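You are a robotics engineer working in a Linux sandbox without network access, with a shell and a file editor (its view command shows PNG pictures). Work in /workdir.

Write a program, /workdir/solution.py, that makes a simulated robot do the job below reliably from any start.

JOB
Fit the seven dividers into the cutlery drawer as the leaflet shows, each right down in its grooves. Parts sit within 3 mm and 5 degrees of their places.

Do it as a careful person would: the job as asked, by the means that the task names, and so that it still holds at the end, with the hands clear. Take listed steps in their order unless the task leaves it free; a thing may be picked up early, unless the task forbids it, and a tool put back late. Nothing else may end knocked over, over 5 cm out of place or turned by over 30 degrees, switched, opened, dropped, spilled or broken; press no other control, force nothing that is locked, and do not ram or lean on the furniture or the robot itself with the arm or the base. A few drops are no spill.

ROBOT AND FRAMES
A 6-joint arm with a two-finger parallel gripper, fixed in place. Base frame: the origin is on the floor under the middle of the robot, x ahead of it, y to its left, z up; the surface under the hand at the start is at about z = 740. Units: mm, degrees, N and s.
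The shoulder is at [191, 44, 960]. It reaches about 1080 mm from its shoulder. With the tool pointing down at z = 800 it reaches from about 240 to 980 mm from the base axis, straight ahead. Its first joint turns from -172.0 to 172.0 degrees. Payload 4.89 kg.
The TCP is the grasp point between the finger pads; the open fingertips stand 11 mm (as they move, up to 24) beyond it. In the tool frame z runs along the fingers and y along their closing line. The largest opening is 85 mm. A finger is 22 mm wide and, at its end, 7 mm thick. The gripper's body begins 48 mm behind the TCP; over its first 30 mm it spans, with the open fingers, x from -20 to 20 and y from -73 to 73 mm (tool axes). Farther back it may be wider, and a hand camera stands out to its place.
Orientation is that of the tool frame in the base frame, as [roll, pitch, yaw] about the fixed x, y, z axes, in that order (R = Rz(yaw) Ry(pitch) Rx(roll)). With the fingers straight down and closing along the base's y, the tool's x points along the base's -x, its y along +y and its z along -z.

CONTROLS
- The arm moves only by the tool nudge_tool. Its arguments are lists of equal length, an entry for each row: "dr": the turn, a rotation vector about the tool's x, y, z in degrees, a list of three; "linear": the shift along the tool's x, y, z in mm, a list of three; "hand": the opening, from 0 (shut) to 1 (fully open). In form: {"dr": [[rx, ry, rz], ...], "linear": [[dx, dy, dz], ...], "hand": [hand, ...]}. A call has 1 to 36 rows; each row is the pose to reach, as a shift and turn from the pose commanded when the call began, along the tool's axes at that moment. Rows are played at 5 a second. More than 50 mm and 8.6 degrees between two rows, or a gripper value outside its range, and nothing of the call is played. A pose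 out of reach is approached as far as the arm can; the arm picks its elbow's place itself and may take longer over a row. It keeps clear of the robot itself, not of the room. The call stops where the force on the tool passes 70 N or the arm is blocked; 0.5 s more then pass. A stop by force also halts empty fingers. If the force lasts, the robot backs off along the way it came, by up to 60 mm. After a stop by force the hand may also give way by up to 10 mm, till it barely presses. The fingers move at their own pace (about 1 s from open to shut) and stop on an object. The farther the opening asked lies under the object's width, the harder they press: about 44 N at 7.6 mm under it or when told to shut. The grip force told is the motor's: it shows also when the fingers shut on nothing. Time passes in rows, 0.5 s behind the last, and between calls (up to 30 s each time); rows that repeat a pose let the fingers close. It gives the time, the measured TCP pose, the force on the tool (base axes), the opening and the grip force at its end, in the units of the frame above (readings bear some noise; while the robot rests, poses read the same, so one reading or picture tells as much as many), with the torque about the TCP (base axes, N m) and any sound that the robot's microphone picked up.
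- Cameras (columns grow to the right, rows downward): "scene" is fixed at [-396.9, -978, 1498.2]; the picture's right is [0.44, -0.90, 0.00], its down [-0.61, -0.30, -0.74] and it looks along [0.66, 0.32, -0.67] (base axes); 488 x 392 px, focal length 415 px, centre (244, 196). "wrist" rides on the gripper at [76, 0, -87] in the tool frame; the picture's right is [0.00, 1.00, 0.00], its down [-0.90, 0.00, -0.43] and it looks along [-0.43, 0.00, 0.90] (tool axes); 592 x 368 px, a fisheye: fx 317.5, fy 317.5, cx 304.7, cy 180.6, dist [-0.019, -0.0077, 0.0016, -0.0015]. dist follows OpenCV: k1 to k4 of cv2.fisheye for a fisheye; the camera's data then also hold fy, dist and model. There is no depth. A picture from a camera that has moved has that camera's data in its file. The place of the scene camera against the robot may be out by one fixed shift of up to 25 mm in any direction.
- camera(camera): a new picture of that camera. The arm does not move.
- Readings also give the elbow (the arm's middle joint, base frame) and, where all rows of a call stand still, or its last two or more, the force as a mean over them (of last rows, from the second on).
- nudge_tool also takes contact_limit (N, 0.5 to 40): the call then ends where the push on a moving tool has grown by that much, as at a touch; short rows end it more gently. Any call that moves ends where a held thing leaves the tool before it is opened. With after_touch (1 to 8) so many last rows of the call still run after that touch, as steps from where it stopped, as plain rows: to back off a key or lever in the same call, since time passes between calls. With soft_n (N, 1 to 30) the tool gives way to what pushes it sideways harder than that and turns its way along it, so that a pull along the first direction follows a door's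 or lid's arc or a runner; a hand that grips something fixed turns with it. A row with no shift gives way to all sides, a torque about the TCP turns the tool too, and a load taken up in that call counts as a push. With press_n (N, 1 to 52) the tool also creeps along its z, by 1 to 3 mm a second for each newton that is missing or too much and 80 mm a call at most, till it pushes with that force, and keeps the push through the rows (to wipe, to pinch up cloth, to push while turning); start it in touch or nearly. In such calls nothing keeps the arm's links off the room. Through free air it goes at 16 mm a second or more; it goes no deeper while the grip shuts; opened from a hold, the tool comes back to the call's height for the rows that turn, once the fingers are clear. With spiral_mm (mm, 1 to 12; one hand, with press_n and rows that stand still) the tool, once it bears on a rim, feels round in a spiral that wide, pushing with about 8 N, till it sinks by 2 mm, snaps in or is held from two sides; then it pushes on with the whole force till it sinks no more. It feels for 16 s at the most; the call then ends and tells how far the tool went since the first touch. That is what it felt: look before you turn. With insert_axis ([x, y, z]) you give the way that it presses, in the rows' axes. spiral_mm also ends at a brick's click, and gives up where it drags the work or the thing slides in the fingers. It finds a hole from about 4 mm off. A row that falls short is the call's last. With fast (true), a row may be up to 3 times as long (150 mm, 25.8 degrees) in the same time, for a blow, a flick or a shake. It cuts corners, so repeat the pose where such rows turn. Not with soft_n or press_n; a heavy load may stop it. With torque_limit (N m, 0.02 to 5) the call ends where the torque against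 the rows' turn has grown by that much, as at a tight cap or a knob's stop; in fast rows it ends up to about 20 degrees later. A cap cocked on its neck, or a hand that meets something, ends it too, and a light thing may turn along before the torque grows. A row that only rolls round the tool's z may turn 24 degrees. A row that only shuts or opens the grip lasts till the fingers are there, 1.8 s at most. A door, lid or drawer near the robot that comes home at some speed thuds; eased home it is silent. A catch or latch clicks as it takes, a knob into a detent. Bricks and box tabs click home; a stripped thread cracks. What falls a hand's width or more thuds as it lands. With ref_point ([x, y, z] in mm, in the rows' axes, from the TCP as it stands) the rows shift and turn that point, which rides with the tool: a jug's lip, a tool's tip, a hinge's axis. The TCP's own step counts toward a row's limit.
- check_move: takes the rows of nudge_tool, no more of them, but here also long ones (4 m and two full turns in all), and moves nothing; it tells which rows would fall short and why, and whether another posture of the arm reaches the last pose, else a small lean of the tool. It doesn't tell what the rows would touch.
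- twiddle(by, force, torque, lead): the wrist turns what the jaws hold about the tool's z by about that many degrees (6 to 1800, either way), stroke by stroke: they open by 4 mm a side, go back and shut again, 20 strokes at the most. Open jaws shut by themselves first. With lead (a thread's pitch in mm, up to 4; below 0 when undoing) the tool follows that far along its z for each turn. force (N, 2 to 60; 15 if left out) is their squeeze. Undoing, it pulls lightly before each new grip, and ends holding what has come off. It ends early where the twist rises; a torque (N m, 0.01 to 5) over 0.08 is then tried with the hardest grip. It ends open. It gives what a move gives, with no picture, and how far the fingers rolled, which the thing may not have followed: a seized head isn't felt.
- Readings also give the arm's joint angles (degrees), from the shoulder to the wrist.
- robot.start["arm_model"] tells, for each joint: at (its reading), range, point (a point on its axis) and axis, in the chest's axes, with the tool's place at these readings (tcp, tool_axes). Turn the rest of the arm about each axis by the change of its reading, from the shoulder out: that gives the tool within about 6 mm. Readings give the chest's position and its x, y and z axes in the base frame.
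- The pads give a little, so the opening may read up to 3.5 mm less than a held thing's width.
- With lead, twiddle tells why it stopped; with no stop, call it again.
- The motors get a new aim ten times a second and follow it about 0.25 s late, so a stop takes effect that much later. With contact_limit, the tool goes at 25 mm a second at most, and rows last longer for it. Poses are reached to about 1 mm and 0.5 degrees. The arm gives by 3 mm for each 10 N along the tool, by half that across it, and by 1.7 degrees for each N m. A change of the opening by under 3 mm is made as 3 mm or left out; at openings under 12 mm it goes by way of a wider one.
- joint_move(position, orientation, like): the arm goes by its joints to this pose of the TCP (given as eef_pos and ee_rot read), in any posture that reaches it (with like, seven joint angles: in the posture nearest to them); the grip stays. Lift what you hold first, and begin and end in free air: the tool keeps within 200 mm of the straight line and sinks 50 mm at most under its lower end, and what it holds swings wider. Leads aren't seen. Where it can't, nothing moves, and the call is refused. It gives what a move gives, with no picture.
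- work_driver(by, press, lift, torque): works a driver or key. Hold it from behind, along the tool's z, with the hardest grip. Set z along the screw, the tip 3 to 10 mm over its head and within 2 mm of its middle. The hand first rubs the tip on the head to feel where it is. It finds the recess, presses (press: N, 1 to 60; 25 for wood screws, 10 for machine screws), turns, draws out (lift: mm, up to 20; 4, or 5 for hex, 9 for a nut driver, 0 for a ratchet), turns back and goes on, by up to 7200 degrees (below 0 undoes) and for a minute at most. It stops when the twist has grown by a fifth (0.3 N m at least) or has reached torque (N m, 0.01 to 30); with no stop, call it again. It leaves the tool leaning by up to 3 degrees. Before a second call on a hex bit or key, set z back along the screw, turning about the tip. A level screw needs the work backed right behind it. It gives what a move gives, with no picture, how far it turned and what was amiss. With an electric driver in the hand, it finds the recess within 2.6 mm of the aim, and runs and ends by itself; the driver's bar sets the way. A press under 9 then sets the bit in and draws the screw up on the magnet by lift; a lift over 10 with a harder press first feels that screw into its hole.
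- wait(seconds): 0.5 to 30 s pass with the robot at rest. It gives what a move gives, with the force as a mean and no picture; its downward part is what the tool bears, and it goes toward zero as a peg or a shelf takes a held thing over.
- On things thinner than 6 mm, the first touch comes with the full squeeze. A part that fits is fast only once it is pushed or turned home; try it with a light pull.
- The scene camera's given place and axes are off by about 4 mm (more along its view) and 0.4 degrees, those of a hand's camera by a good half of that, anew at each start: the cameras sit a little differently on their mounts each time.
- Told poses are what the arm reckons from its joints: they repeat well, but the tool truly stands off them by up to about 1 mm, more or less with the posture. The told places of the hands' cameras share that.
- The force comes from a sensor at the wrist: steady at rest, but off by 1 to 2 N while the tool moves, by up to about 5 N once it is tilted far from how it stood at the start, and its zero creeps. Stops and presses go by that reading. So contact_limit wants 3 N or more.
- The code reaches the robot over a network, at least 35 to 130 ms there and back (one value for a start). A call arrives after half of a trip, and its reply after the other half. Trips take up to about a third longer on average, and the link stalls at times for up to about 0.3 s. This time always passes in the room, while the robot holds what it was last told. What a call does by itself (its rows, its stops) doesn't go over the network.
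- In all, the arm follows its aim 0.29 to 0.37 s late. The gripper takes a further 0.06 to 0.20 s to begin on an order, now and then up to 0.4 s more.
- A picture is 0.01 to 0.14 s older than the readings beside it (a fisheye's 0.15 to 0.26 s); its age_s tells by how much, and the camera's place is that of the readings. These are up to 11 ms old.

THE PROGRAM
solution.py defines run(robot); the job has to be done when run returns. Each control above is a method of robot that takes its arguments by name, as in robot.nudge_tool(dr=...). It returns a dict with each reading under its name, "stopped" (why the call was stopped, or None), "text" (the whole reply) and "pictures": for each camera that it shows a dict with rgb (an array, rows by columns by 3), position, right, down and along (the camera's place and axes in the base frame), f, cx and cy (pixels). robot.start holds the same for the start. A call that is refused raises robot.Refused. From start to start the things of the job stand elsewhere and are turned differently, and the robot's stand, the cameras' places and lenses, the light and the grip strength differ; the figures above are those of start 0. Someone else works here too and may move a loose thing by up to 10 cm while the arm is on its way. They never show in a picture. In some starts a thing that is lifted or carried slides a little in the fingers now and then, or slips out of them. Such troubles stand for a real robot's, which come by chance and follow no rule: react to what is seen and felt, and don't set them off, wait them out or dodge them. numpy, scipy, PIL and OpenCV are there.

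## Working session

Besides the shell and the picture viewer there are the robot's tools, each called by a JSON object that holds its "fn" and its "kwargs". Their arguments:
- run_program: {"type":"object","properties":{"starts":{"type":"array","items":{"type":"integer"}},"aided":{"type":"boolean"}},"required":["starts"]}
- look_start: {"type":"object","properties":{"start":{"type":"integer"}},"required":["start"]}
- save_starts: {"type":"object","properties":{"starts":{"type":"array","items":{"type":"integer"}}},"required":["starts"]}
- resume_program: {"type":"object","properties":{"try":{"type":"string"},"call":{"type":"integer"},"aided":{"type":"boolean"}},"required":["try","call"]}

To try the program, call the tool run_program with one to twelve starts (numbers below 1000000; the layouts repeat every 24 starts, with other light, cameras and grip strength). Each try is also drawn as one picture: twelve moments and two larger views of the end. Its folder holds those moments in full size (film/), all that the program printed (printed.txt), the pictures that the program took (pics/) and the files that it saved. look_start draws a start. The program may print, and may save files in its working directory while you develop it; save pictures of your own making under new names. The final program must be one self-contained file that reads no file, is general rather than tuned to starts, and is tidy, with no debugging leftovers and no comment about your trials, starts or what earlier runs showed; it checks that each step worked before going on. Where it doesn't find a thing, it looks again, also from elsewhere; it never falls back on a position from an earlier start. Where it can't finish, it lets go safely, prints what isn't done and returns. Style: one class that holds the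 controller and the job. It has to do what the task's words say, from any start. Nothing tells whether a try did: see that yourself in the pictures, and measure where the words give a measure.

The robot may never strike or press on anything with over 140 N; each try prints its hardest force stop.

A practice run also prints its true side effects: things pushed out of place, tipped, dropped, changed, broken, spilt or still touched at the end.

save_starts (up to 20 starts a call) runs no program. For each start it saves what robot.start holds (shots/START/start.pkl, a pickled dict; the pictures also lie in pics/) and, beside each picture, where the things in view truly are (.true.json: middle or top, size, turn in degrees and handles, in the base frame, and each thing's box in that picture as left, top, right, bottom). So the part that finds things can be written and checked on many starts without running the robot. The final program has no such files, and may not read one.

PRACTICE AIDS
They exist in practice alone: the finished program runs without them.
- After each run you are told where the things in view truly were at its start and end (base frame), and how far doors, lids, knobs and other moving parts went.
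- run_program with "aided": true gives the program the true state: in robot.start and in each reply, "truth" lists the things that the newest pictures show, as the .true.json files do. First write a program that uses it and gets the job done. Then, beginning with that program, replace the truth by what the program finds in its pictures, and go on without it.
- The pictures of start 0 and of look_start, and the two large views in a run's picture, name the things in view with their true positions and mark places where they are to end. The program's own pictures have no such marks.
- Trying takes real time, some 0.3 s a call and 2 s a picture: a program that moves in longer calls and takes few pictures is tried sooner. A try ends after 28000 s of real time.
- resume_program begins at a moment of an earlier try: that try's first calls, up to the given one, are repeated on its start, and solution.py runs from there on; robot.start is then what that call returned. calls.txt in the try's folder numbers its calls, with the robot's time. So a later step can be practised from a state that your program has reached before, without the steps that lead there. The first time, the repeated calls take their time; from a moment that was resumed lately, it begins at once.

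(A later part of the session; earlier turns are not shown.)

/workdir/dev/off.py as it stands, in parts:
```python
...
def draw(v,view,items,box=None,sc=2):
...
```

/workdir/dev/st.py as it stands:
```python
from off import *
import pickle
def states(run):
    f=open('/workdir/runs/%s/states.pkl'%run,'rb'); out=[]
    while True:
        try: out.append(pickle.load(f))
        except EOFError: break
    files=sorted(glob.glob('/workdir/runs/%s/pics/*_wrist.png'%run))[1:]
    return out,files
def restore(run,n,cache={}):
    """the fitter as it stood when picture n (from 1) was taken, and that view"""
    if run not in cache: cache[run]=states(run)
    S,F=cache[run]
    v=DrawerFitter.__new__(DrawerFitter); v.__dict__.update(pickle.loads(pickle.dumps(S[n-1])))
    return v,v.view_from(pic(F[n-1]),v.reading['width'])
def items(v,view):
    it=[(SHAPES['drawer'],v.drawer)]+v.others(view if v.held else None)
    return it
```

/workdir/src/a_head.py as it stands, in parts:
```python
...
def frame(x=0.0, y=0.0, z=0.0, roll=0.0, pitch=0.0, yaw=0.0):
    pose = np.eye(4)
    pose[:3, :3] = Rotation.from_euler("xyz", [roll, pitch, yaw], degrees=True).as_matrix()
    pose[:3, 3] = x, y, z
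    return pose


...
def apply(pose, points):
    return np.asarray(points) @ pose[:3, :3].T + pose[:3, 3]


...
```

View /tmp/a.png

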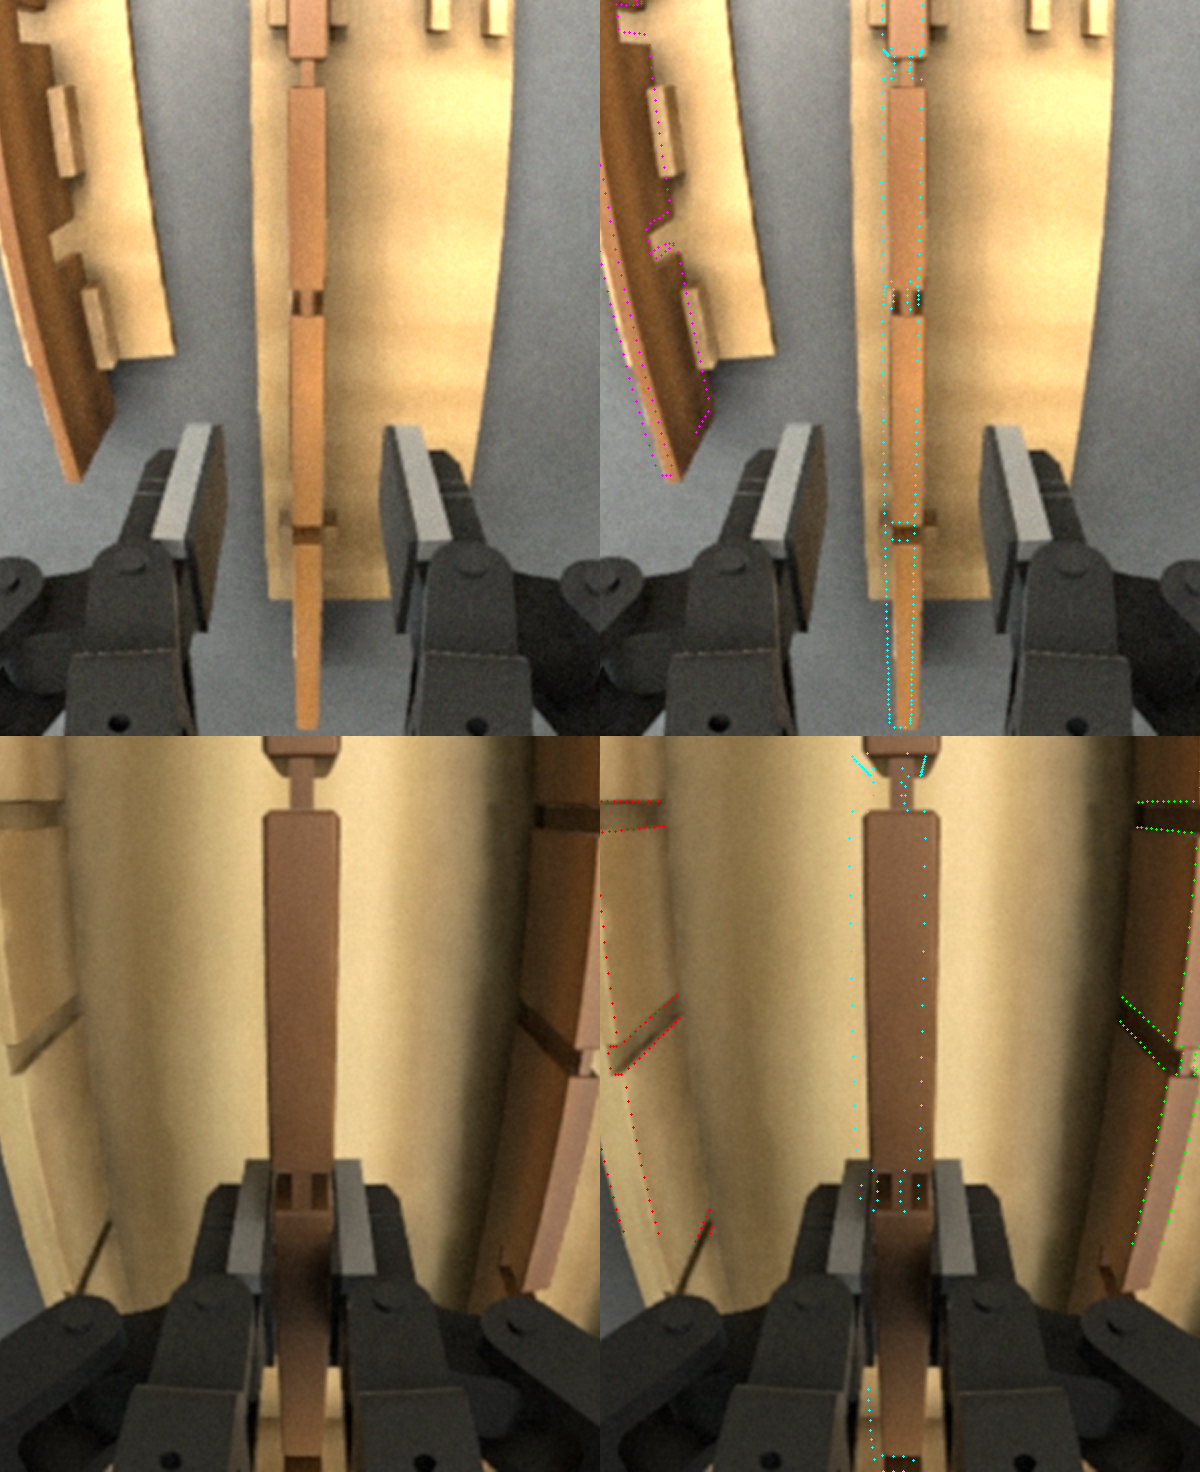

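```bash
cd /workdir && sed -n '/calibrated/,$p' runs/017_start32/log.txt | cut -c1-110 | grep -v 'measure\|  pic' | head -90
```

```text
calibrated [ 1.22 -0.36 -2.39 -0.06  0.3   0.2 ] [ 422.2 -663.9  740. ] [0.86 0.84 0.9  0.89 0.88 0.87]
===== long 0 36.67 53.3
  held 0.68 0.47 [ 0.56  0.73  0.03 -0.   -0.38 -0.05] 9.9
  held 0.64 0.56 [-0.12  0.41  0.25  0.    0.2  -0.03] 9.9
  held 0.69 0.54 [ 0.05 -0.05  0.2   0.    0.16  0.05] 9.9
  drawer moved [-0.45  0.3   0.19 -0.   -0.    0.04]
  held 0.63 0.62 [-0.01  0.05  0.14  0.    0.09  0.05] 9.9
  drawer moved [ 0.05  0.46 -0.04  0.    0.    0.05]
     50 0 F [-0.1 -0.3  0.5] T [ 0.07 -0.02 -0.  ] at [-0.5 -0.1 50.3]
     47 0 F [-0.1 -0.2  1.2] T [ 0.04 -0.02  0.17] at [-0.4  0.4 47.8]
     45 0 F [-0.4  0.6  1.3] T [0.07 0.06 0.13] at [-0.5  0.5 45.5]
     43 0 F [-0.7  2.8  1.7] T [0.15 0.11 0.05] at [ 0.3  1.  44. ]
     43 1.0 F [-0.2  0.6  0.4] T [ 0.07 -0.02  0.05] at [-0.7  1.2 43.6]
     41 0 F [-0.9  1.6  1.2] T [0.14 0.01 0.04] at [-0.7  1.3 41.5]
     38 0 F [0.1 1.1 1.2] T [0.05 0.05 0.02] at [-0.3  1.7 38.2]
     32 0 F [-0.2 -0.1  0.5] T [ 0.07 -0.02  0.02] at [-0.3  1.8 32.5]
     25 0 F [ 0.1 -0.5  0. ] T [ 0.07 -0.02 -0.  ] at [-0.3  1.6 25.3]
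     22 0 F [-0.4 -0.3  0.3] T [ 0.02 -0.09  0.01] at [-0.4  2.  22.2]
     19 0 F [-0.  -0.   0.4] T [-0.01 -0.04 -0.01] at [ 0.1  2.  19.6]
     13 0 F [-0.4 -0.2  0.5] T [ 0.05 -0.04 -0.  ] at [-0.4  2.  13.8]
     6 0 F [-0.2 -0.6 -0.1] T [ 0.08  0.01 -0.  ] at [-0.4  1.9  6.4]
  seated 0.4 [0.6 0.9 6.2]
===== long 0 -36.67 117.6
  held 0.61 0.36 [ 0.33  0.87  0.15 -0.   -0.34 -0.  ] 9.9
  held 0.72 0.66 [ 0.17  0.31  0.19  0.    0.34 -0.04] 9.9
  held 0.63 0.64 [-0.02 -0.08  0.18  0.    0.06  0.02] 9.9
  drawer moved [-0.01 -0.46 -0.37 -0.   -0.   -0.05]
  held 0.62 0.51 [-0.03  0.06  0.04 -0.   -0.01  0.06] 9.9
  drawer moved [-0.08  0.1   0.02  0.   -0.    0.02]
     50 0 F [-0.1  0.2  0.7] T [ 0.02 -0.06 -0.  ] at [-0.3  0.6 50.7]
     47 0 F [-0.   0.8  1.7] T [ 0.13 -0.07  0.01] at [-0.5  0.9 47.8]
     47 1.0 F [-0.8  2.2  1.6] T [ 0.07 -0.04 -0.  ] at [-0.4  0.7 47.8]
     47 1.8 F [ 0.1  0.7 -0. ] T [ 0.   -0.01 -0.03] at [-0.9  1.2 47.5]
     45 0 F [-0.5  2.3  1.4] T [ 0.14  0.09 -0.  ] at [-0.5  1.3 45.7]
     45 1.0 F [0.6 0.5 0.3] T [-0.03  0.04 -0.02] at [-1.   1.8 45.2]
     43 0 F [0.4 0.9 1. ] T [ 0.02  0.14 -0.03] at [-1.2  1.8 43.8]
     41 0 F [0.8 0.9 1.3] T [ 0.02  0.12 -0.03] at [-1.   1.8 42. ]
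     38 0 F [ 0.3 -0.1  0.3] T [ 0.05 -0.02 -0.03] at [-0.2  2.5 38.6]
     32 0 F [0.2 0.3 0.7] T [ 0.01 -0.01 -0.01] at [-0.1  2.7 32.8]
     25 0 F [ 0.5 -0.1  0.7] T [ 0.03  0.02 -0.03] at [-0.1  2.9 25.7]
     22 0 F [-0.1  0.1  0.6] T [-0.01 -0.09 -0.02] at [-0.1  2.9 22.3]
     19 0 F [0.2 0.1 0.6] T [ 0.03 -0.03 -0.  ] at [-0.2  2.7 19.7]
     13 0 F [-0.   0.2  0.6] T [-0.02 -0.07 -0.01] at [ 0.   2.7 13.2]
     6 0 F [0.3 0.  0.5] T [ 0.04  0.03 -0.02] at [-0.3  3.   6.1]
  seated 0.5 [-0.3  1.4  7.5]
===== cross 70.0 0 182.6
  held 0.68 0.57 [-1.03 -0.57  0.1  -0.    0.78 -0.15] 6.0
  held 0.73 0.82 [-3.3  -0.59 -3.98  0.   -3.11  0.  ] 6.0
  held 0.83 0.83 [ 0.03 -0.05  0.02  0.   -0.06 -0.  ] 6.0
  drawer moved [ 0.41 -0.45 -0.06 -0.   -0.   -0.07]
  held 0.78 0.73 [-0.35  0.03  0.03  0.    0.33  0.  ] 6.0
  drawer moved [-0.46  0.08 -0.01  0.01  0.    0.03]
     50 0 F [-0.1  0.6 -0. ] T [-0.02  0.02 -0.01] at [-0.3 -0.4 50.3]
     47 0 F [0.2 0.3 0.1] T [0.02 0.05 0.01] at [-0.3 -0.3 47.1]
     45 0 F [0.3 0.3 0.4] T [0.01 0.09 0.02] at [-0.3 -0.2 45.2]
     43 0 F [-0.1  0.4  4. ] T [-0.06  0.06  0.01] at [-0.3 -0.1 45. ]
     43 1.0 F [0.1 1.4 2.9] T [ 0.02  0.05 -0.  ] at [-0.5  0.3 44.5]
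     43 1.8 F [-0.3  2.6  1.1] T [ 0.07  0.13 -0.  ] at [-0.6  1.5 44.1]
     41 0 F [-0.1  2.3  3.7] T [-0.03  0.05 -0.02] at [-0.2  2.  43.5]
     41 1.0 F [1.2 2.7 2.5] T [ 0.06 -0.07 -0.01] at [-0.4  2.9 42.7]
     41 1.8 F [-0.4  2.3 -0.5] T [ 0.12  0.05 -0.04] at [-0.1  3.5 41.8]
     38 0 F [-0.2  0.7 -0.1] T [ 0.01  0.03 -0.  ] at [-0.1  3.6 38.4]
     32 0 F [ 0.   0.3 -0.1] T [0.03 0.04 0.01] at [-0.3  3.6 32.6]
     25 0 F [-0.3  0.4  0.3] T [-0.02 -0.01  0.  ] at [-0.4  3.7 25.5]
     22 0 F [-0.4  0.7 -0. ] T [-0.03 -0.03 -0.01] at [-0.3  3.7 22.3]
     19 0 F [-0.1  0.5 -0.1] T [-0.    0.01 -0.01] at [-0.3  3.6 19.2]
     13 0 F [-0.   0.2  0.1] T [ 0.05  0.04 -0.  ] at [-0.2  3.7 13.7]
     6 0 F [-0.   0.3  0.3] T [ 0.    0.04 -0.  ] at [-0.3  4.2  6.4]
  seated -4.3 [0.6 1.1 9.1]
===== short -130 73.6 255.4
  held 0.63 0.34 [-0.28 -0.31  0.06 -0.    0.12 -0.01] 6.0
  held 0.48 0.85 [-7.59 -0.86  0.25  0.   -0.9   0.02] 6.0
  held 0.64 0.64 [ 0.01  0.14 -0.09  0.    0.19 -0.01] 6.0
  drawer moved [ 0.28 -0.27  0.19 -0.   -0.    0.03]
  held 0.75 0.66 [-0.01  0.02  0.04  0.   -0.08  0.04] 6.0
  drawer moved [-0.    0.44  0.05 -0.   -0.    0.03]
     50 0 F [-0.2 -0.2  0. ] T [ 0.03 -0.06 -0.01] at [-0.4 -0.2 50.2]
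     47 0 F [0.2 0.3 0.1] T [-0.02  0.01  0.  ] at [ 0.2  0.2 47.4]
     45 0 F [-0.5  0.   0.7] T [ 0.01 -0.03  0.03] at [ 0.1  0.3 45.7]
     43 0 F [-0.5  0.3  2.8] T [-0.07  0.04 -0.02] at [-0.1  0.  44.7]
     43 1.0 F [-0.6 -0.  -0.3] T [ 0.01 -0.03 -0.  ] at [-0.1  0.3 43.3]
     41 0 F [-0.2  0.1 -0.1] T [-0.02 -0.04 -0.01] at [ 0.2  0.1 41.3]
     38 0 F [ 0.2 -0.2  0.1] T [ 0.08  0.01 -0.01] at [-0.2  0.3 38. ]
     32 0 F [0.2 0.1 0.2] T [-0.   -0.05 -0.01] at [-0.2  0.3 32.7]
     25 0 F [ 0.3 -0.1  0.3] T [ 0.04 -0.   -0.01] at [-0.1  0.5 25.3]
     22 0 F [ 0.3 -0.3  0.3] T [ 0.06 -0.01  0.01] at [-0.2  0.3 22.4]
     19 0 F [ 0.1 -0.1 -0. ] T [ 0.02 -0.04 -0.01] at [-0.4  0.2 19.1]
     13 0 F [-0.1 -0.5  0.1] T [ 0.07 -0.04 -0.  ] at [-0.2  0.4 14.1]
     6 0 F [ 0.  -0.1  0.1] T [ 0.07 -0.03 -0.  ] at [-0.2  0.5  6.7]
  seated 0.0 [0.3 0.2 8. ]
```

```bash
cd /workdir && sed -n '/calibrated/,$p' runs/017_start33/log.txt | cut -c1-110 | grep -v 'measure' | head -62
```

```text
calibrated [ 0.59  0.72 -0.7  -0.08  0.14 -0.07] [ 268.4 -690.8  740. ] [0.92 0.94 0.92 0.86 0.94 0.93]
===== long 0 36.67 50.4
  pic 14
  pick long [ 1.9  0.5  0.2  0.  -0.  -0. ] grip 10.0 [878. -89. 789. 180.   0. 129.]
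  pic 15
  held 0.79 0.81 [ 0.04  0.32 -0.04 -0.   -0.25  0.05] 9.9
  pic 16
  held 0.78 0.72 [-0.3  -0.16  0.58 -0.    0.54  0.04] 9.9
  pic 17
  held 0.63 0.73 [-0.03  0.02 -2.46  0.   -0.08  0.  ] 9.9
  drawer moved [ 0.28  0.42  0.06  0.   -0.    0.06]
  pic 18
  held 0.76 0.76 [-0.05  0.02  0.07 -0.    0.09  0.02] 9.9
  drawer moved [ 0.08  0.19 -0.1  -0.    0.   -0.03]
     50 0 F [-0.  -0.3  0.4] T [0.04 0.04 0.  ] at [ 1.8  0.8 51. ]
     47 0 F [ 0.7 -0.3  1.4] T [0.04 0.29 0.  ] at [ 1.9  0.7 49.2]
     47 1.0 F [ 3.3 -0.3  2. ] T [-0.07  0.18  0.04] at [ 2.8  1.1 48.5]
     47 1.8 F [-0.4 -0.5  0.2] T [ 0.1  -0.04  0.  ] at [ 3.3  1.4 47.6]
     45 0 F [-0.2 -0.1  0.7] T [-0.01 -0.08  0.01] at [ 3.4  1.6 46.5]
     43 0 F [-0.6 -0.4  2.2] T [-0.01 -0.31 -0.  ] at [ 3.6  1.6 45. ]
     43 1.0 F [-0.7 -0.9  1.4] T [-0.01 -0.16 -0.12] at [ 2.9  1.3 44.8]
     43 1.8 F [-0.4  0.2  1.1] T [-0.02 -0.04  0.01] at [ 2.8  1.1 44.3]
     41 0 F [-1.8 -0.2  3.4] T [-0.02 -0.22 -0.  ] at [ 2.8  0.9 43.3]
     41 1.0 F [-0.7  0.2  4.2] T [-0.01 -0.24 -0.05] at [ 2.7  0.6 43.1]
     41 1.8 F [1.9 0.9 0.7] T [ 0.14 -0.28 -0.19] at [ 2.5  1.1 42. ]
     38 0 F [-1.4 -1.3  6.3] T [ 0.01 -0.25 -0.16] at [ 2.5  1.1 41.6]
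     38 1.0 F [-1.1 -1.   4.9] T [ 0.05 -0.27 -0.14] at [ 2.7  1.  41. ]
     38 1.8 F [ 1.2  0.4 -0.3] T [-0.02 -0.15 -0.08] at [ 2.4  0.5 38.9]
INSERT FAILED
  pic 19
  held 0.73 0.76 [-0.08  0.05  0.08 -0.   -1.8  -0.03] 9.9
  drawer moved [-0.25 -0.14  0.07  0.   -0.   -0.03]
  pic 20
  held 0.75 0.75 [-0.34 -0.06  0.17  0.   -0.14 -0.03] 9.9
  drawer moved [ 0.15  0.05 -0.15 -0.    0.    0.06]
     50 0 F [-0.2 -0.3  0.7] T [ 0.09 -0.   -0.01] at [ 2.5  1.3 50.8]
     47 0 F [1.3 0.3 2.2] T [-0.01  0.29 -0.03] at [ 2.6  1.1 49.1]
     47 1.0 F [ 2.4  0.2 -0.1] T [-0.   -0.03 -0.03] at [ 3.1  1.7 48.5]
     45 0 F [-0.1  0.1  0.2] T [0.01 0.01 0.  ] at [ 3.2  0.8 46.2]
     43 0 F [-2.1 -0.5  2.1] T [ 0.06 -0.23 -0.02] at [ 3.3  0.9 44.4]
     43 1.0 F [ 0.4 -0.2  1.2] T [-0.03 -0.2  -0.11] at [ 3.1  1.9 44.6]
     41 0 F [-1.9 -0.5  4.4] T [-0.03 -0.3  -0.07] at [ 3.1  1.4 43.8]
     41 1.0 F [ 2.1 -0.   3.2] T [ 0.07 -0.27 -0.03] at [ 3.   1.4 43.6]
     41 1.8 F [-1.7 -0.3  1.4] T [ 0.01 -0.22 -0.06] at [ 2.9  1.4 42.7]
     41 2.6 F [ 0.9  0.7 -0. ] T [-0.03 -0.16 -0.13] at [ 2.7  1.4 42.4]
     38 0 F [-0.8 -0.7  4.5] T [ 0.01 -0.17 -0.09] at [ 2.7  1.3 41.2]
     38 1.0 F [2.4 0.3 3.5] T [-0.   -0.36 -0.04] at [ 3.1  1.3 40.2]
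     38 1.8 F [-0.8 -0.   0.8] T [ 0.03 -0.15  0.02] at [ 2.8  1.3 38.9]
INSERT FAILED
  pic 21
  held 0.77 0.78 [-0.32  0.    0.09  0.   -1.82  0.02] 9.9
  drawer moved [-0.31 -0.13  0.05  0.   -0.    0.02]
  pic 22
  held 0.75 0.81 [-0.   -0.   -0.1  -0.   -0.12  0.01] 9.9
  drawer moved [ 0.43  0.37  0.07 -0.    0.   -0.03]
     50 0 F [ 0.1 -0.   0.3] T [ 0.02 -0.05 -0.  ] at [ 2.2  1.  51. ]
     47 0 F [ 0.8 -0.3  1.6] T [ 0.06  0.25 -0.01] at [ 2.   0.8 48.7]
     47 1.0 F [ 3.2 -0.2  1.7] T [-0.01  0.08 -0.01] at [ 2.7  0.9 48.7]
     47 1.8 F [0.2 0.2 0.1] T [-0.    0.04  0.  ] at [ 3.1  1.5 47.9]
     45 0 F [-0.1  0.3  0.3] T [-0.03  0.   -0.  ] at [ 3.2  1.5 46.7]
     43 0 F [-2.3  0.1  2.1] T [-0.06 -0.33 -0.02] at [ 3.1  1.5 44.8]
     43 1.0 F [-0.7 -0.2  1.4] T [-0.07 -0.28 -0.15] at [ 2.8  1.5 44.7]
```

```bash
cd /workdir && sed -n '/===== short/,$p' runs/017_start29/log.txt | cut -c1-110 | grep -v 'measure' | head -42; grep -n "out of reach" runs/017_start33/calls.txt | cut -c1-300 | head; grep STOP runs/017_start33/log.txt | cut -c1-600; cd dev; python3 - <<'E'
from st import *
for run in ('017_start29',):
    S,F=states(run)
    for n,s in enumerate(S,1):
        if s['held'] is None: continue
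        tool=frame(*s['reading']['eef_pos'],*s['reading']['ee_rot'])
        T=[t for t in s['truth'] if 'divider' in t['name'] and 'rack' not in t['name']] if isinstance(s['truth'],list) else s['truth']
        t=min(T,key=lambda t:norm(np.array(t['centre'])-tool[:3,3]))
        est=S[n]['held'] if n<len(S) and S[n]['held'] else s['held']
        c=apply(est.pose,[0,0,23])
        print(n,s['held'].kind,'true in tool',apply(inv(tool),t['centre']).round(1),'tilt',t['tilt'],'est',c.round(1),'est tilt',np.degrees(np.arcsin((tool@est.pose)[2,0])).round(1))
E
```

```text
===== short -130 73.6 320.0
  pic 35
  pick short [ 1.6 -0.   0.   0.   0.   0. ] grip 0.0 [701. -31. 789. 180.   0. 124.]
  pic 36
  held 0.66 0.66 [ 0.23 -0.14  0.09 -0.   -0.53 -0.02] 6.0
  pic 37
  held 0.73 0.73 [ 0.06  0.28  0.06 -0.   -0.23 -0.02] 6.0
  pic 38
  held 0.64 0.79 [-0.58 -0.21 -0.93  0.    0.85 -0.  ] 6.0
  drawer moved [-0.36 -0.26 -0.17  0.    0.   -0.02]
  pic 39
  held 0.71 0.86 [-3.5   0.15 -4.09 -0.    3.02 -0.04] 6.0
  drawer moved [-0.25  0.18  0.16  0.    0.   -0.04]
     50 0 F [ 0.1  0.2 -0.4] T [-0.14 -0.01  0.01] at [-0.6  0.1 50. ]
     47 0 F [-0.3 -0.4  0.1] T [-0.06 -0.07  0.02] at [-0.6 -0.2 46.9]
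     45 0 F [-0.8  0.3 -0.3] T [-0.2  -0.14  0.02] at [-0.5 -0.  45.2]
     43 0 F [-0.1 -0.6  0. ] T [-0.03 -0.05  0.02] at [-0.3 -0.  43. ]
     41 0 F [-0.8 -0.3 -0.5] T [-0.06 -0.19  0.02] at [-0.5 -0.  40.8]
     38 0 F [-0.2  0.2  0.8] T [-0.18 -0.06  0.01] at [-0.4 -0.  38.4]
     32 0 F [-0.7  0.9  8.9] T [-0.42 -0.05 -0.  ] at [-0.5  0.7 36.4]
     32 1.0 F [-0.8  0.5  7.9] T [-0.31 -0.02 -0.03] at [-0.3  0.6 35.5]
     32 1.8 F [2.  0.9 6. ] T [-0.33  0.05  0.04] at [-0.5  0.7 35.3]
     32 2.6 F [0.7 3.3 4.4] T [-0.22 -0.11  0.03] at [ 0.4  1.5 34.7]
INSERT FAILED
  pic 40
  held 0.78 0.75 [ 0.12  0.09 -0.33 -0.   -0.13 -0.02] 6.0
  drawer moved [ 0.21 -0.02 -0.1  -0.   -0.    0.06]
  pic 41
  held 0.73 0.65 [ 0.12 -0.02 -0.08 -0.    0.15 -0.01] 6.0
  drawer moved [ 0.23  0.11  0.07  0.   -0.   -0.01]
     50 0 F [0.4 0.4 0.3] T [-0.22 -0.05  0.01] at [-0.3 -0.5 50.3]
     47 0 F [ 0.8 -0.1  0.4] T [-0.11  0.02  0.01] at [ 0.1 -0.4 47.2]
     45 0 F [ 0.9  0.3 -0.8] T [-0.22  0.01  0.01] at [-0.  -0.5 45.2]
     43 0 F [ 0.3 -0.1 -0.3] T [-0.1  -0.05  0.02] at [-0.1 -0.6 43.1]
     41 0 F [ 0.5 -0.3 -0.2] T [-0.09 -0.02  0.03] at [-0.1 -0.4 41.1]
     38 0 F [ 0.5 -0.7 -0.1] T [-0.04 -0.02  0.02] at [-0.3 -0.2 38.3]
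     32 0 F [ 1.3 -0.6  4.5] T [-0.27  0.11  0.01] at [ 0.1 -0.2 34.5]
     32 1.0 F [-1.  -0.4  5.1] T [-0.21 -0.08 -0.02] at [ 0.6 -0.1 34.2]
     32 1.8 F [1.4 0.1 4.3] T [-0.2  -0.07  0.03] at [ 0.7  0.6 34. ]
     32 2.6 F [0.5 2.8 4.2] T [-0.18 -0.07  0.01] at [ 1.2  1.1 34. ]
INSERT FAILED
  pic 42
STOP None .01] | width: 85.2 | grasp_force: 0.0 | joint angles: [-108.4, 19.5, 0.0, 74.7, 94.1, 90.1, -0.1] | elbow: [22.0, -136.9, 1361.1] | out of reach, approached as far as the arm can: row 3 (row 3: the arm would meet the robot's body; short by 20.0 mm and 0.0 degrees) | joints allow a turn about the tool's z of: [170.0, -170.0] | chest position: [-0.0, -0.1, 960.0] | chest axes: [[1.0, -0.0001, 0.0], [0.0001, 1.0, 0.0], [0.0, 0.0, 1.0]]
STOP None .01] | width: 85.2 | grasp_force: 0.1 | joint angles: [-112.1, 31.8, 0.0, 56.5, 88.4, 90.1, 1.8] | elbow: [-17.9, -209.8, 1320.9] | out of reach, approached as far as the arm can: row 5 (row 5: the arm would meet the robot's body; short by 28.0 mm and 0.0 degrees) | joints allow a turn about the tool's z of: [170.0, -170.0] | chest position: [-0.0, -0.1, 960.0] | chest axes: [[1.0, -0.0001, 0.0], [0.0001, 1.0, 0.0], [0.0, 0.0, 1.0]]
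15 long true in tool [11.3  0.4 20.2] tilt 0 est [ 9.8  0.1 20.2] est tilt -0.2
16 long true in tool [11.4 -0.1 20. ] tilt 0 est [ 6.9  0.1 23.4] est tilt 1.3
17 long true in tool [10.1 -0.1 20.1] tilt 1 est [ 6.8  0.1 23.4] est tilt 0.3
18 long true in tool [10.  -0.3 20.7] tilt 1 est [ 6.8  0.1 23.3] est tilt 0.3
19 long true in tool [10.3 -0.1 18. ] tilt 7 est [17.7 -0.1 18. ] est tilt -9.2
20 long true in tool [10.1 -0.9 18.3] tilt 2 est [17.8 -0.2 15.2] est tilt 3.9
21 long true in tool [11.  -0.4 18.7] tilt 2 est [10.1 -0.2 18.6] est tilt 2.0
22 long true in tool [ 9.9 -0.2 18.8] tilt 0 est [10.1 -0.2 18.6] est tilt -0.2
26 long true in tool [11.8 -0.4 20.2] tilt 0 est [10.2  0.2 19.9] est tilt -0.3
27 long true in tool [11.4 -0.4 20.7] tilt 0 est [10.2 -0.1 20.1] est tilt -0.0
28 long true in tool [10.3 -0.6 19.6] tilt 0 est [10.4 -0.2 19.8] est tilt -0.1
29 long true in tool [10.9 -0.2 19.3] tilt 0 est [10.4 -0.2 19.8] est tilt -0.1
31 cross true in tool [-68.6  -0.9  19.9] tilt 0 est [-70.2   0.1  19.9] est tilt -0.0
32 cross true in tool [-68.9  -0.8  20. ] tilt 0 est [-70.3  -0.2  19.6] est tilt -0.3
33 cross true in tool [-69.   -0.2  19.9] tilt 0 est [-70.2  -0.5  19.7] est tilt 0.2
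34 cross true in tool [-69.   -0.5  19.8] tilt 0 est [-70.2  -0.5  19.7] est tilt -0.2
36 short true in tool [ 1.7 -0.4 20.2] tilt 0 est [ 0.6  0.1 20.1] est tilt 0.5
37 short true in tool [ 1.9 -1.2 20.6] tilt 0 est [ 0.7 -0.1 20. ] est tilt 0.8
38 short true in tool [ 1.7 -0.5 20.7] tilt 1 est [-0.   0.1 21. ] est tilt -0.7
39 short true in tool [ 1.9 -1.3 20.9] tilt 0 est [-4.2 -0.1 25. ] est tilt -3.1
40 short true in tool [ 1.1 -0.2 19.7] tilt 8 est [-4.1 -0.2 25.4] est tilt -0.1
41 short true in tool [ 1.3 -0.1 19.8] tilt 8 est [-4.  -0.2 25.5] est tilt -0.2
42 short true in tool [ 1.6 -0.9 19.1] tilt 9 est [-4.2 -0.2 25.6] est tilt -0.1
43 short true in tool [ 1.3 -0.5 19.5] tilt 9 est [-3.9 -0.2 25.6] est tilt -0.7
44 short true in tool [ 1.6 -0.3 17.8] tilt 16 est [-2.8 -0.2 25.8] est tilt 0.3
45 short true in tool [ 1.6 -0.2 17.6] tilt 15 est [-2.8 -0.2 25.8] est tilt -0.0
46 short true in tool [ 0.9 -0.5 17.6] tilt 16 est [-2.4 -0.2 25.7] est tilt -0.2
47 short true in tool [ 0.8 -0.5 17.3] tilt 16 est [-2.4 -0.2 25.7] est tilt -0.2
```

```bash
cd /workdir/dev; cat > held.py <<'E'
from st import *
def true_held(s):
    tool=frame(*s['reading']['eef_pos'],*s['reading']['ee_rot'])
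    T=[t for t in s['truth'] if 'divider' in t['name'] and 'rack' not in t['name']]
    if not T: return None,None,tool
    t=min(T,key=lambda t:norm(np.array(t['centre'])-apply(tool@s['held'].pose,[0,0,23])))
    return apply(inv(tool),t['centre']),t['tilt'],tool
if __name__=='__main__':
  for d in sorted(glob.glob('/workdir/runs/%s_*'%sys.argv[1])):
    run=d.split('/')[-1]; S,F=states(run); o=run; last=None
    for n,s in enumerate(S,1):
        if s['held'] is None: last=None; continue
        tr,tilt,tool=true_held(s)
        est=S[n]['held'] if n<len(S) and S[n]['held'] else s['held']
        c=apply(est.pose,[0,0,23])
        if last is None: o+='\n  %d %s'%(n,s['held'].kind[0])
        last=1
        o+=' | %.0f,%.0f,%d ~ %.0f,%.0f,%.0f'%(tr[0],tr[2],tilt,c[0],c[2],np.degrees(np.arcsin((tool@est.pose)[2,0])))
    print(o)
E
python3 held.py 017 | cut -c1-200
```

```text
017_start28
  15 l | 8,20,0 ~ 9,19,0 | 8,20,0 ~ 9,19,0 | 8,20,0 ~ 9,19,0 | 8,20,0 ~ 9,19,-0
  20 l | 9,20,0 ~ 9,20,0 | 9,20,0 ~ 9,20,0 | 9,20,0 ~ 9,20,-0 | 9,19,0 ~ -0,32,7 | 8,20,7 ~ -0,32,0 | 9,20,7 ~ -0,32,0 | 9,20,8 ~ -0,32,-0 | 9,20,8 ~ -0,32,-0 | 8,20,7 ~ -0,32,0 | 9,20,8 ~ -0,32,-0 | 
017_start29
  15 l | 11,20,0 ~ 10,20,-0 | 11,20,0 ~ 7,23,1 | 10,20,1 ~ 7,23,0 | 10,21,1 ~ 7,23,0 | 10,18,7 ~ 18,18,-9 | 10,18,2 ~ 18,15,4 | 11,19,2 ~ 10,19,2 | 10,19,0 ~ 10,19,-0
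  26 l | 12,20,0 ~ 10,20,-0 | 11,21,0 ~ 10,20,-0 | 10,20,0 ~ 10,20,-0 | 11,19,0 ~ 10,20,-0
  31 c | -69,20,0 ~ -70,20,-0 | -69,20,0 ~ -70,20,-0 | -69,20,0 ~ -70,20,0 | -69,20,0 ~ -70,20,-0
  36 s | 2,20,0 ~ 1,20,1 | 2,21,0 ~ 1,20,1 | 2,21,1 ~ -0,21,-1 | 2,21,0 ~ -4,25,-3 | 1,20,8 ~ -4,25,-0 | 1,20,8 ~ -4,25,-0 | 2,19,9 ~ -4,26,-0 | 1,19,9 ~ -4,26,-1 | 2,18,16 ~ -3,26,0 | 2,18,15 ~ -3,26
017_start30
  15 l | 11,19,0 ~ 10,19,-0 | 10,19,0 ~ 10,19,-1 | 10,19,1 ~ 10,19,-0 | 11,19,1 ~ 10,19,0
  20 l | -30,19,0 ~ -31,19,0 | -31,19,0 ~ -31,19,-0 | -30,20,0 ~ -30,19,-0 | -31,19,1 ~ -30,19,-0
  25 c | -70,20,0 ~ -70,20,0 | -70,20,0 ~ -70,20,-0 | -70,20,0 ~ -70,19,0 | -70,20,0 ~ -70,19,0
  30 s | 0,20,0 ~ 0,20,-0 | 1,20,0 ~ -0,20,0 | 0,21,0 ~ -0,20,0 | 0,20,0 ~ -0,20,0
  35 s | -0,20,0 ~ -0,20,-0 | -0,20,0 ~ -0,19,0 | -0,19,0 ~ -1,20,0 | -0,20,1 ~ -1,20,-0
  40 s | -0,20,0 ~ 0,20,-0 | 1,20,0 ~ 0,20,-0 | 0,20,0 ~ 0,20,-0 | 1,20,0 ~ 0,20,-0
  45 s | -0,20,0 ~ -1,20,0 | -0,20,0 ~ -0,20,0 | -0,20,0 ~ -1,20,-0 | -0,20,0 ~ -1,20,0
017_start31
  15 l | 10,20,0 ~ 10,20,0 | 10,20,0 ~ 10,20,0 | 10,26,0 ~ 10,24,3 | 10,26,3 ~ 10,24,0
  20 l | 9,20,0 ~ 11,20,0 | 9,19,0 ~ 11,20,0 | 9,20,0 ~ 11,19,-0 | 10,19,0 ~ 11,19,-0
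  25 c | -70,20,0 ~ -69,21,1 | -70,20,0 ~ -69,21,1 | -69,20,1 ~ -69,21,0 | -70,20,1 ~ -69,21,0
  30 s | 0,20,0 ~ 1,20,1 | -0,21,0 ~ 1,20,1 | -0,20,1 ~ 1,20,-0 | 0,20,1 ~ 1,20,-0
  35 s | -0,20,0 ~ 0,20,-0
017_start32
  15 l | 9,20,0 ~ 10,20,0 | 9,21,0 ~ 10,20,0 | 9,20,0 ~ 10,20,-0 | 9,21,0 ~ 10,20,-0
  20 l | 8,20,0 ~ 10,20,0 | 9,21,0 ~ 10,20,-0 | 9,20,0 ~ 10,20,-0 | 9,20,0 ~ 10,20,-0
  25 c | -73,40,0 ~ -73,39,-1 | -73,40,0 ~ -74,48,2 | -73,40,2 ~ -74,48,-0 | -74,40,2 ~ -74,48,-0
  30 s | -8,21,0 ~ -0,21,-0 | -8,21,0 ~ -8,21,1 | -8,20,1 ~ -8,21,-0 | -8,21,1 ~ -8,21,-0
  35 s | -7,20,0 ~ -0,20,-0 | -7,20,0 ~ -1,20,0 | -7,20,0 ~ -6,20,0 | -7,20,0 ~ -6,20,0
  40 s | 3,21,0 ~ 0,21,0 | 3,21,0 ~ 1,21,0 | 4,20,0 ~ 4,21,0 | 3,21,1 ~ 4,21,-0
  45 s | 4,21,0 ~ 1,21,0 | 4,21,0 ~ 4,20,1 | 4,21,1 ~ 4,20,-0 | 3,21,1 ~ 4,20,-0
017_start33
  15 l | 10,22,0 ~ 10,22,0 | 10,22,0 ~ 10,21,-0 | 11,24,1 ~ 11,23,0 | 11,25,1 ~ 11,23,-0 | 10,25,3 ~ 10,24,2 | 10,25,1 ~ 11,23,1 | 11,24,3 ~ 10,24,2 | 10,25,1 ~ 10,24,0 | 10,25,3 ~ 10,24,2 | 10,25,1 ~
017_start34
  15 l | 10,20,0 ~ 10,20,0 | 9,20,0 ~ 11,20,-0 | 10,20,0 ~ 11,19,-0 | 10,20,1 ~ 11,19,0
  20 l | 9,20,0 ~ 10,21,0 | 10,20,0 ~ 11,20,-0 | 10,20,0 ~ 11,19,-0 | 10,20,1 ~ 11,19,0
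  25 c | -70,20,0 ~ -69,20,-0 | -71,20,0 ~ -68,22,-2 | -70,20,1 ~ -69,19,2 | -70,20,0 ~ -69,19,0
  30 s | -1,20,0 ~ 0,20,1 | -1,20,0 ~ 0,20,1 | -2,20,1 ~ 0,20,-0 | -1,20,1 ~ 0,20,-0
  35 s | -1,20,0 ~ 1,20,1 | -1,20,0 ~ 1,20,1 | -0,20,1 ~ 1,19,-0 | -1,20,1 ~ 1,19,-0
  40 s | -1,20,0 ~ 1,19,1 | -1,20,0 ~ 1,19,1 | -1,20,2 ~ 1,19,-0 | -0,20,1 ~ 1,19,-0
  45 s | -1,20,0 ~ 1,20,1 | -1,21,0 ~ 1,20,1 | -0,20,1 ~ 1,20,-0 | -0,20,1 ~ 1,20,0
017_start35
  15 l | 11,20,0 ~ 10,20,0 | 11,20,0 ~ 11,19,-0 | 10,20,0 ~ 10,19,0 | 10,20,0 ~ 10,19,0
  20 l | 10,20,0 ~ 10,20,0 | 10,20,0 ~ 10,20,0 | 10,20,0 ~ 10,19,-0 | 10,20,0 ~ 10,19,0
  25 c | -70,20,0 ~ -70,20,-0 | -70,20,0 ~ -70,20,0 | -70,20,0 ~ -70,21,1 | -70,20,1 ~ -70,21,0
  30 s | -0,20,0 ~ -1,20,-0 | -0,20,0 ~ -1,20,-0 | -0,20,0 ~ -1,20,-0 | -0,20,0 ~ -1,20,-0
  35 s | -0,20,0 ~ -1,20,-0 | -0,19,0 ~ -0,20,-0 | -1,19,0 ~ -1,20,1 | -0,19,1 ~ -1,20,0
  40 s | -1,20,0 ~ -0,20,-0 | 0,20,0 ~ -0,20,-0 | 0,20,0 ~ -1,19,1 | -0,20,1 ~ -1,19,0
  45 s | -1,20,0 ~ -1,20,-1 | -1,20,0 ~ -1,20,-1 | -1,20,1 ~ -1,20,0 | -1,20,1 ~ -1,20,0
```

```bash
cd /workdir/dev; cat > t5.py <<'E'
from st import *
ims=[]
for a in sys.argv[1:]:
    run,ns=a.split(':')
    if '_' not in run: run='017_start'+run
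    for n in ns.split(','):
        v,view=restore(run,int(n))
        ims.append(draw(v,view,[],sc=3)[:,255*3:355*3])
        cv2.putText(ims[-1],run[-2:]+':'+n,(5,20),0,.6,(255,255,255),2)
cv2.imwrite('/tmp/a.png',np.hstack(ims))
E
python3 t5.py 29:35,36,37,38,39 32:29
```

```text
(no output)
```

View /tmp/a.png

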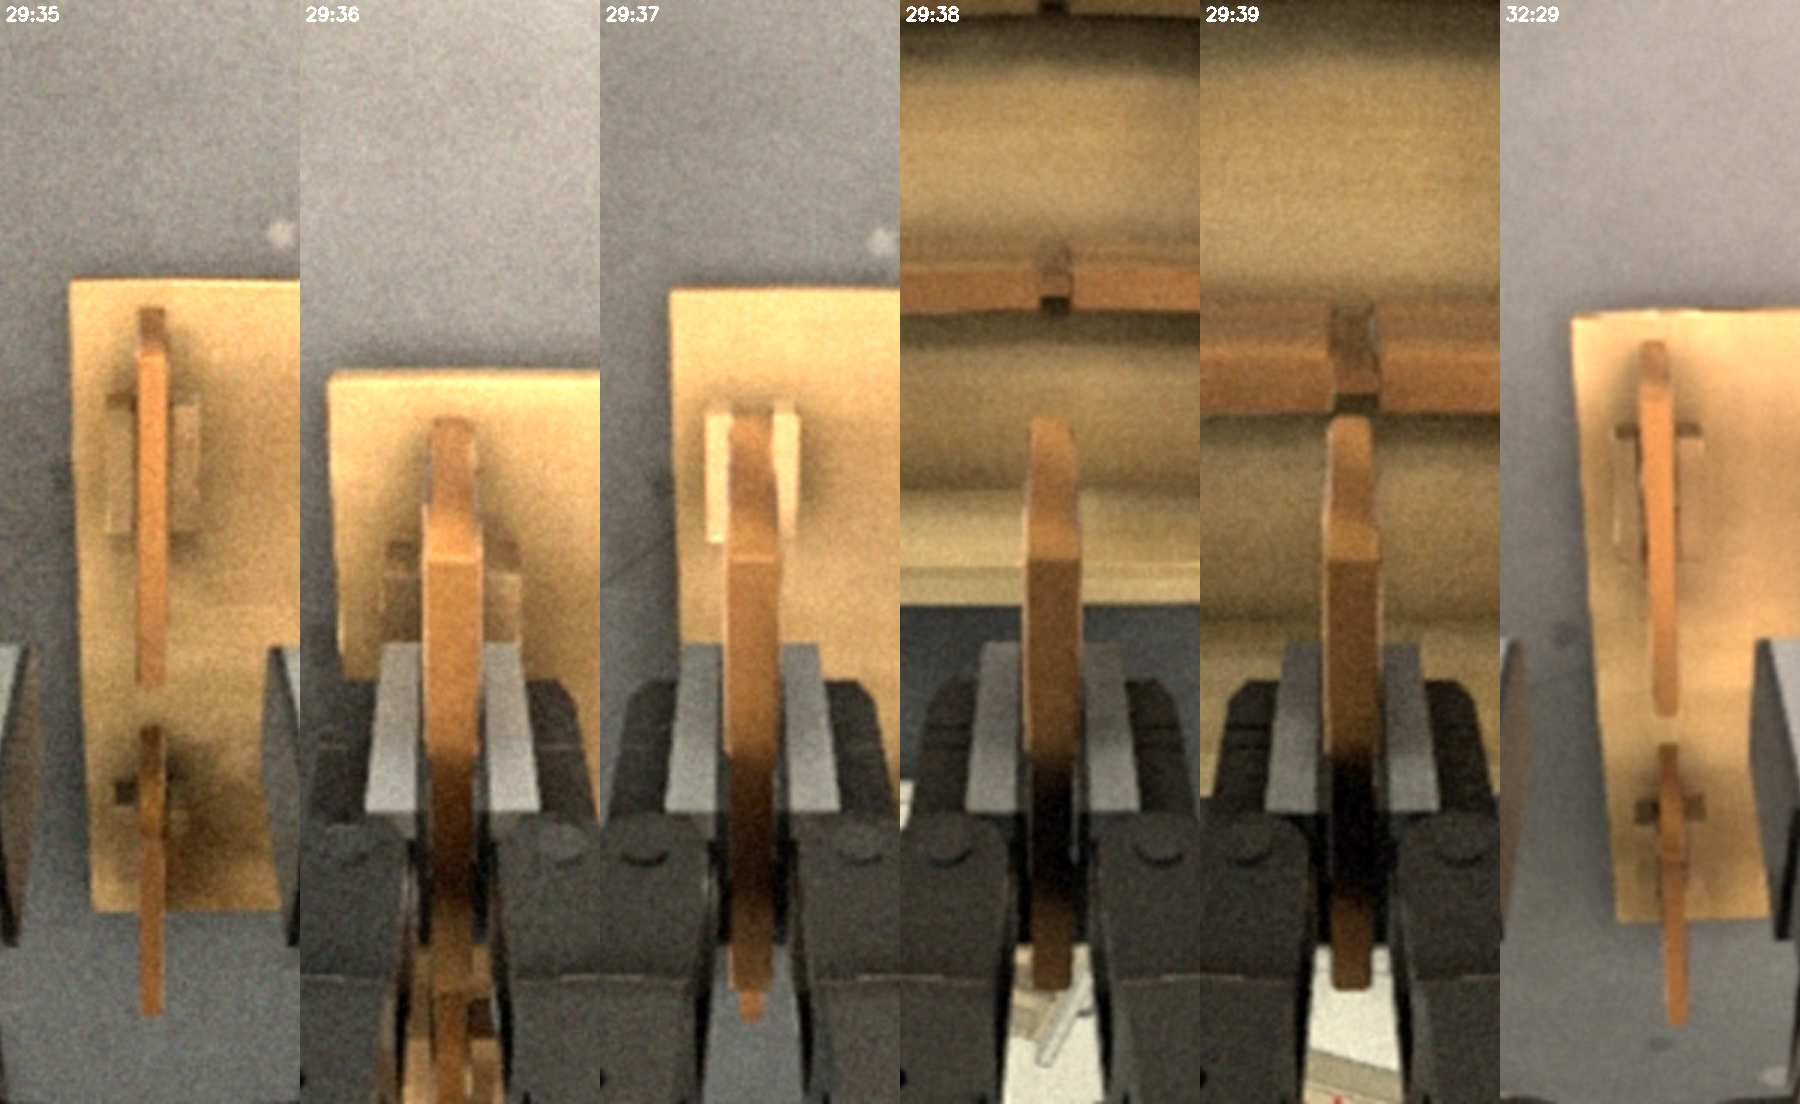

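```bash
cd /workdir && grep -h "candidate\|pick\|measure short" runs/017_start32/log.txt | cut -c1-120; cd dev; python3 t5.py 32:30,31,34,35,39,40
```

```text
  candidate drawer 0.73 [ 417. -664.] -140
  candidate long 0.5 [ 192. -881.] -45
  candidate long 0.46 [ 226. -847.] -45
  candidate cross 0.59 [ 183. -988.] 144
  measure short [0.66]
  candidate short 0.58 [ 739. -365.] 140
  measure short [0.63]
  candidate short 0.57 [ 657. -295.] 140
  measure short [0.56]
  candidate short 0.49 [ 618. -333.] 138
  measure short [0.62]
  candidate short 0.42 [ 707. -407.] 140
  pick long [ 2.6  3.5  0.   0.  -0.   0. ] grip 10.0 [872. -78. 789. 180.   0. 135.]
  pick long [ 2.8  3.1  0.1  0.  -0.  -0.3] grip 10.0 [899. -81. 789. 180.  -0. 135.]
  pick cross [-2.9 -1.8  0.  -0.   0.   0.1] grip 80.0 [943. -86. 789. 180.  15. 144.]
  measure short [0.65]
  pick short [ 1.7 -5.1  0.  -0.  -0.   2. ] grip 0.0 [649. -30. 789. 180.   0. 140.]
  measure short [0.7]
  pick short [ 5.2 -5.6  0.  -0.   0.  -0.6] grip 0.0 [662. -26. 789. 180.  -0. 139.]
  measure short [0.69]
  pick short [-3.8 -5.2  0.  -0.  -0.  -0.6] grip 0.0 [769. -32. 789. 180.   0. 140.]
  measure short [0.74]
  pick short [-7.2 -5.4  0.  -0.  -0.  -1.2] grip 0.0 [779. -28. 789. 180.  -0. 139.]
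```

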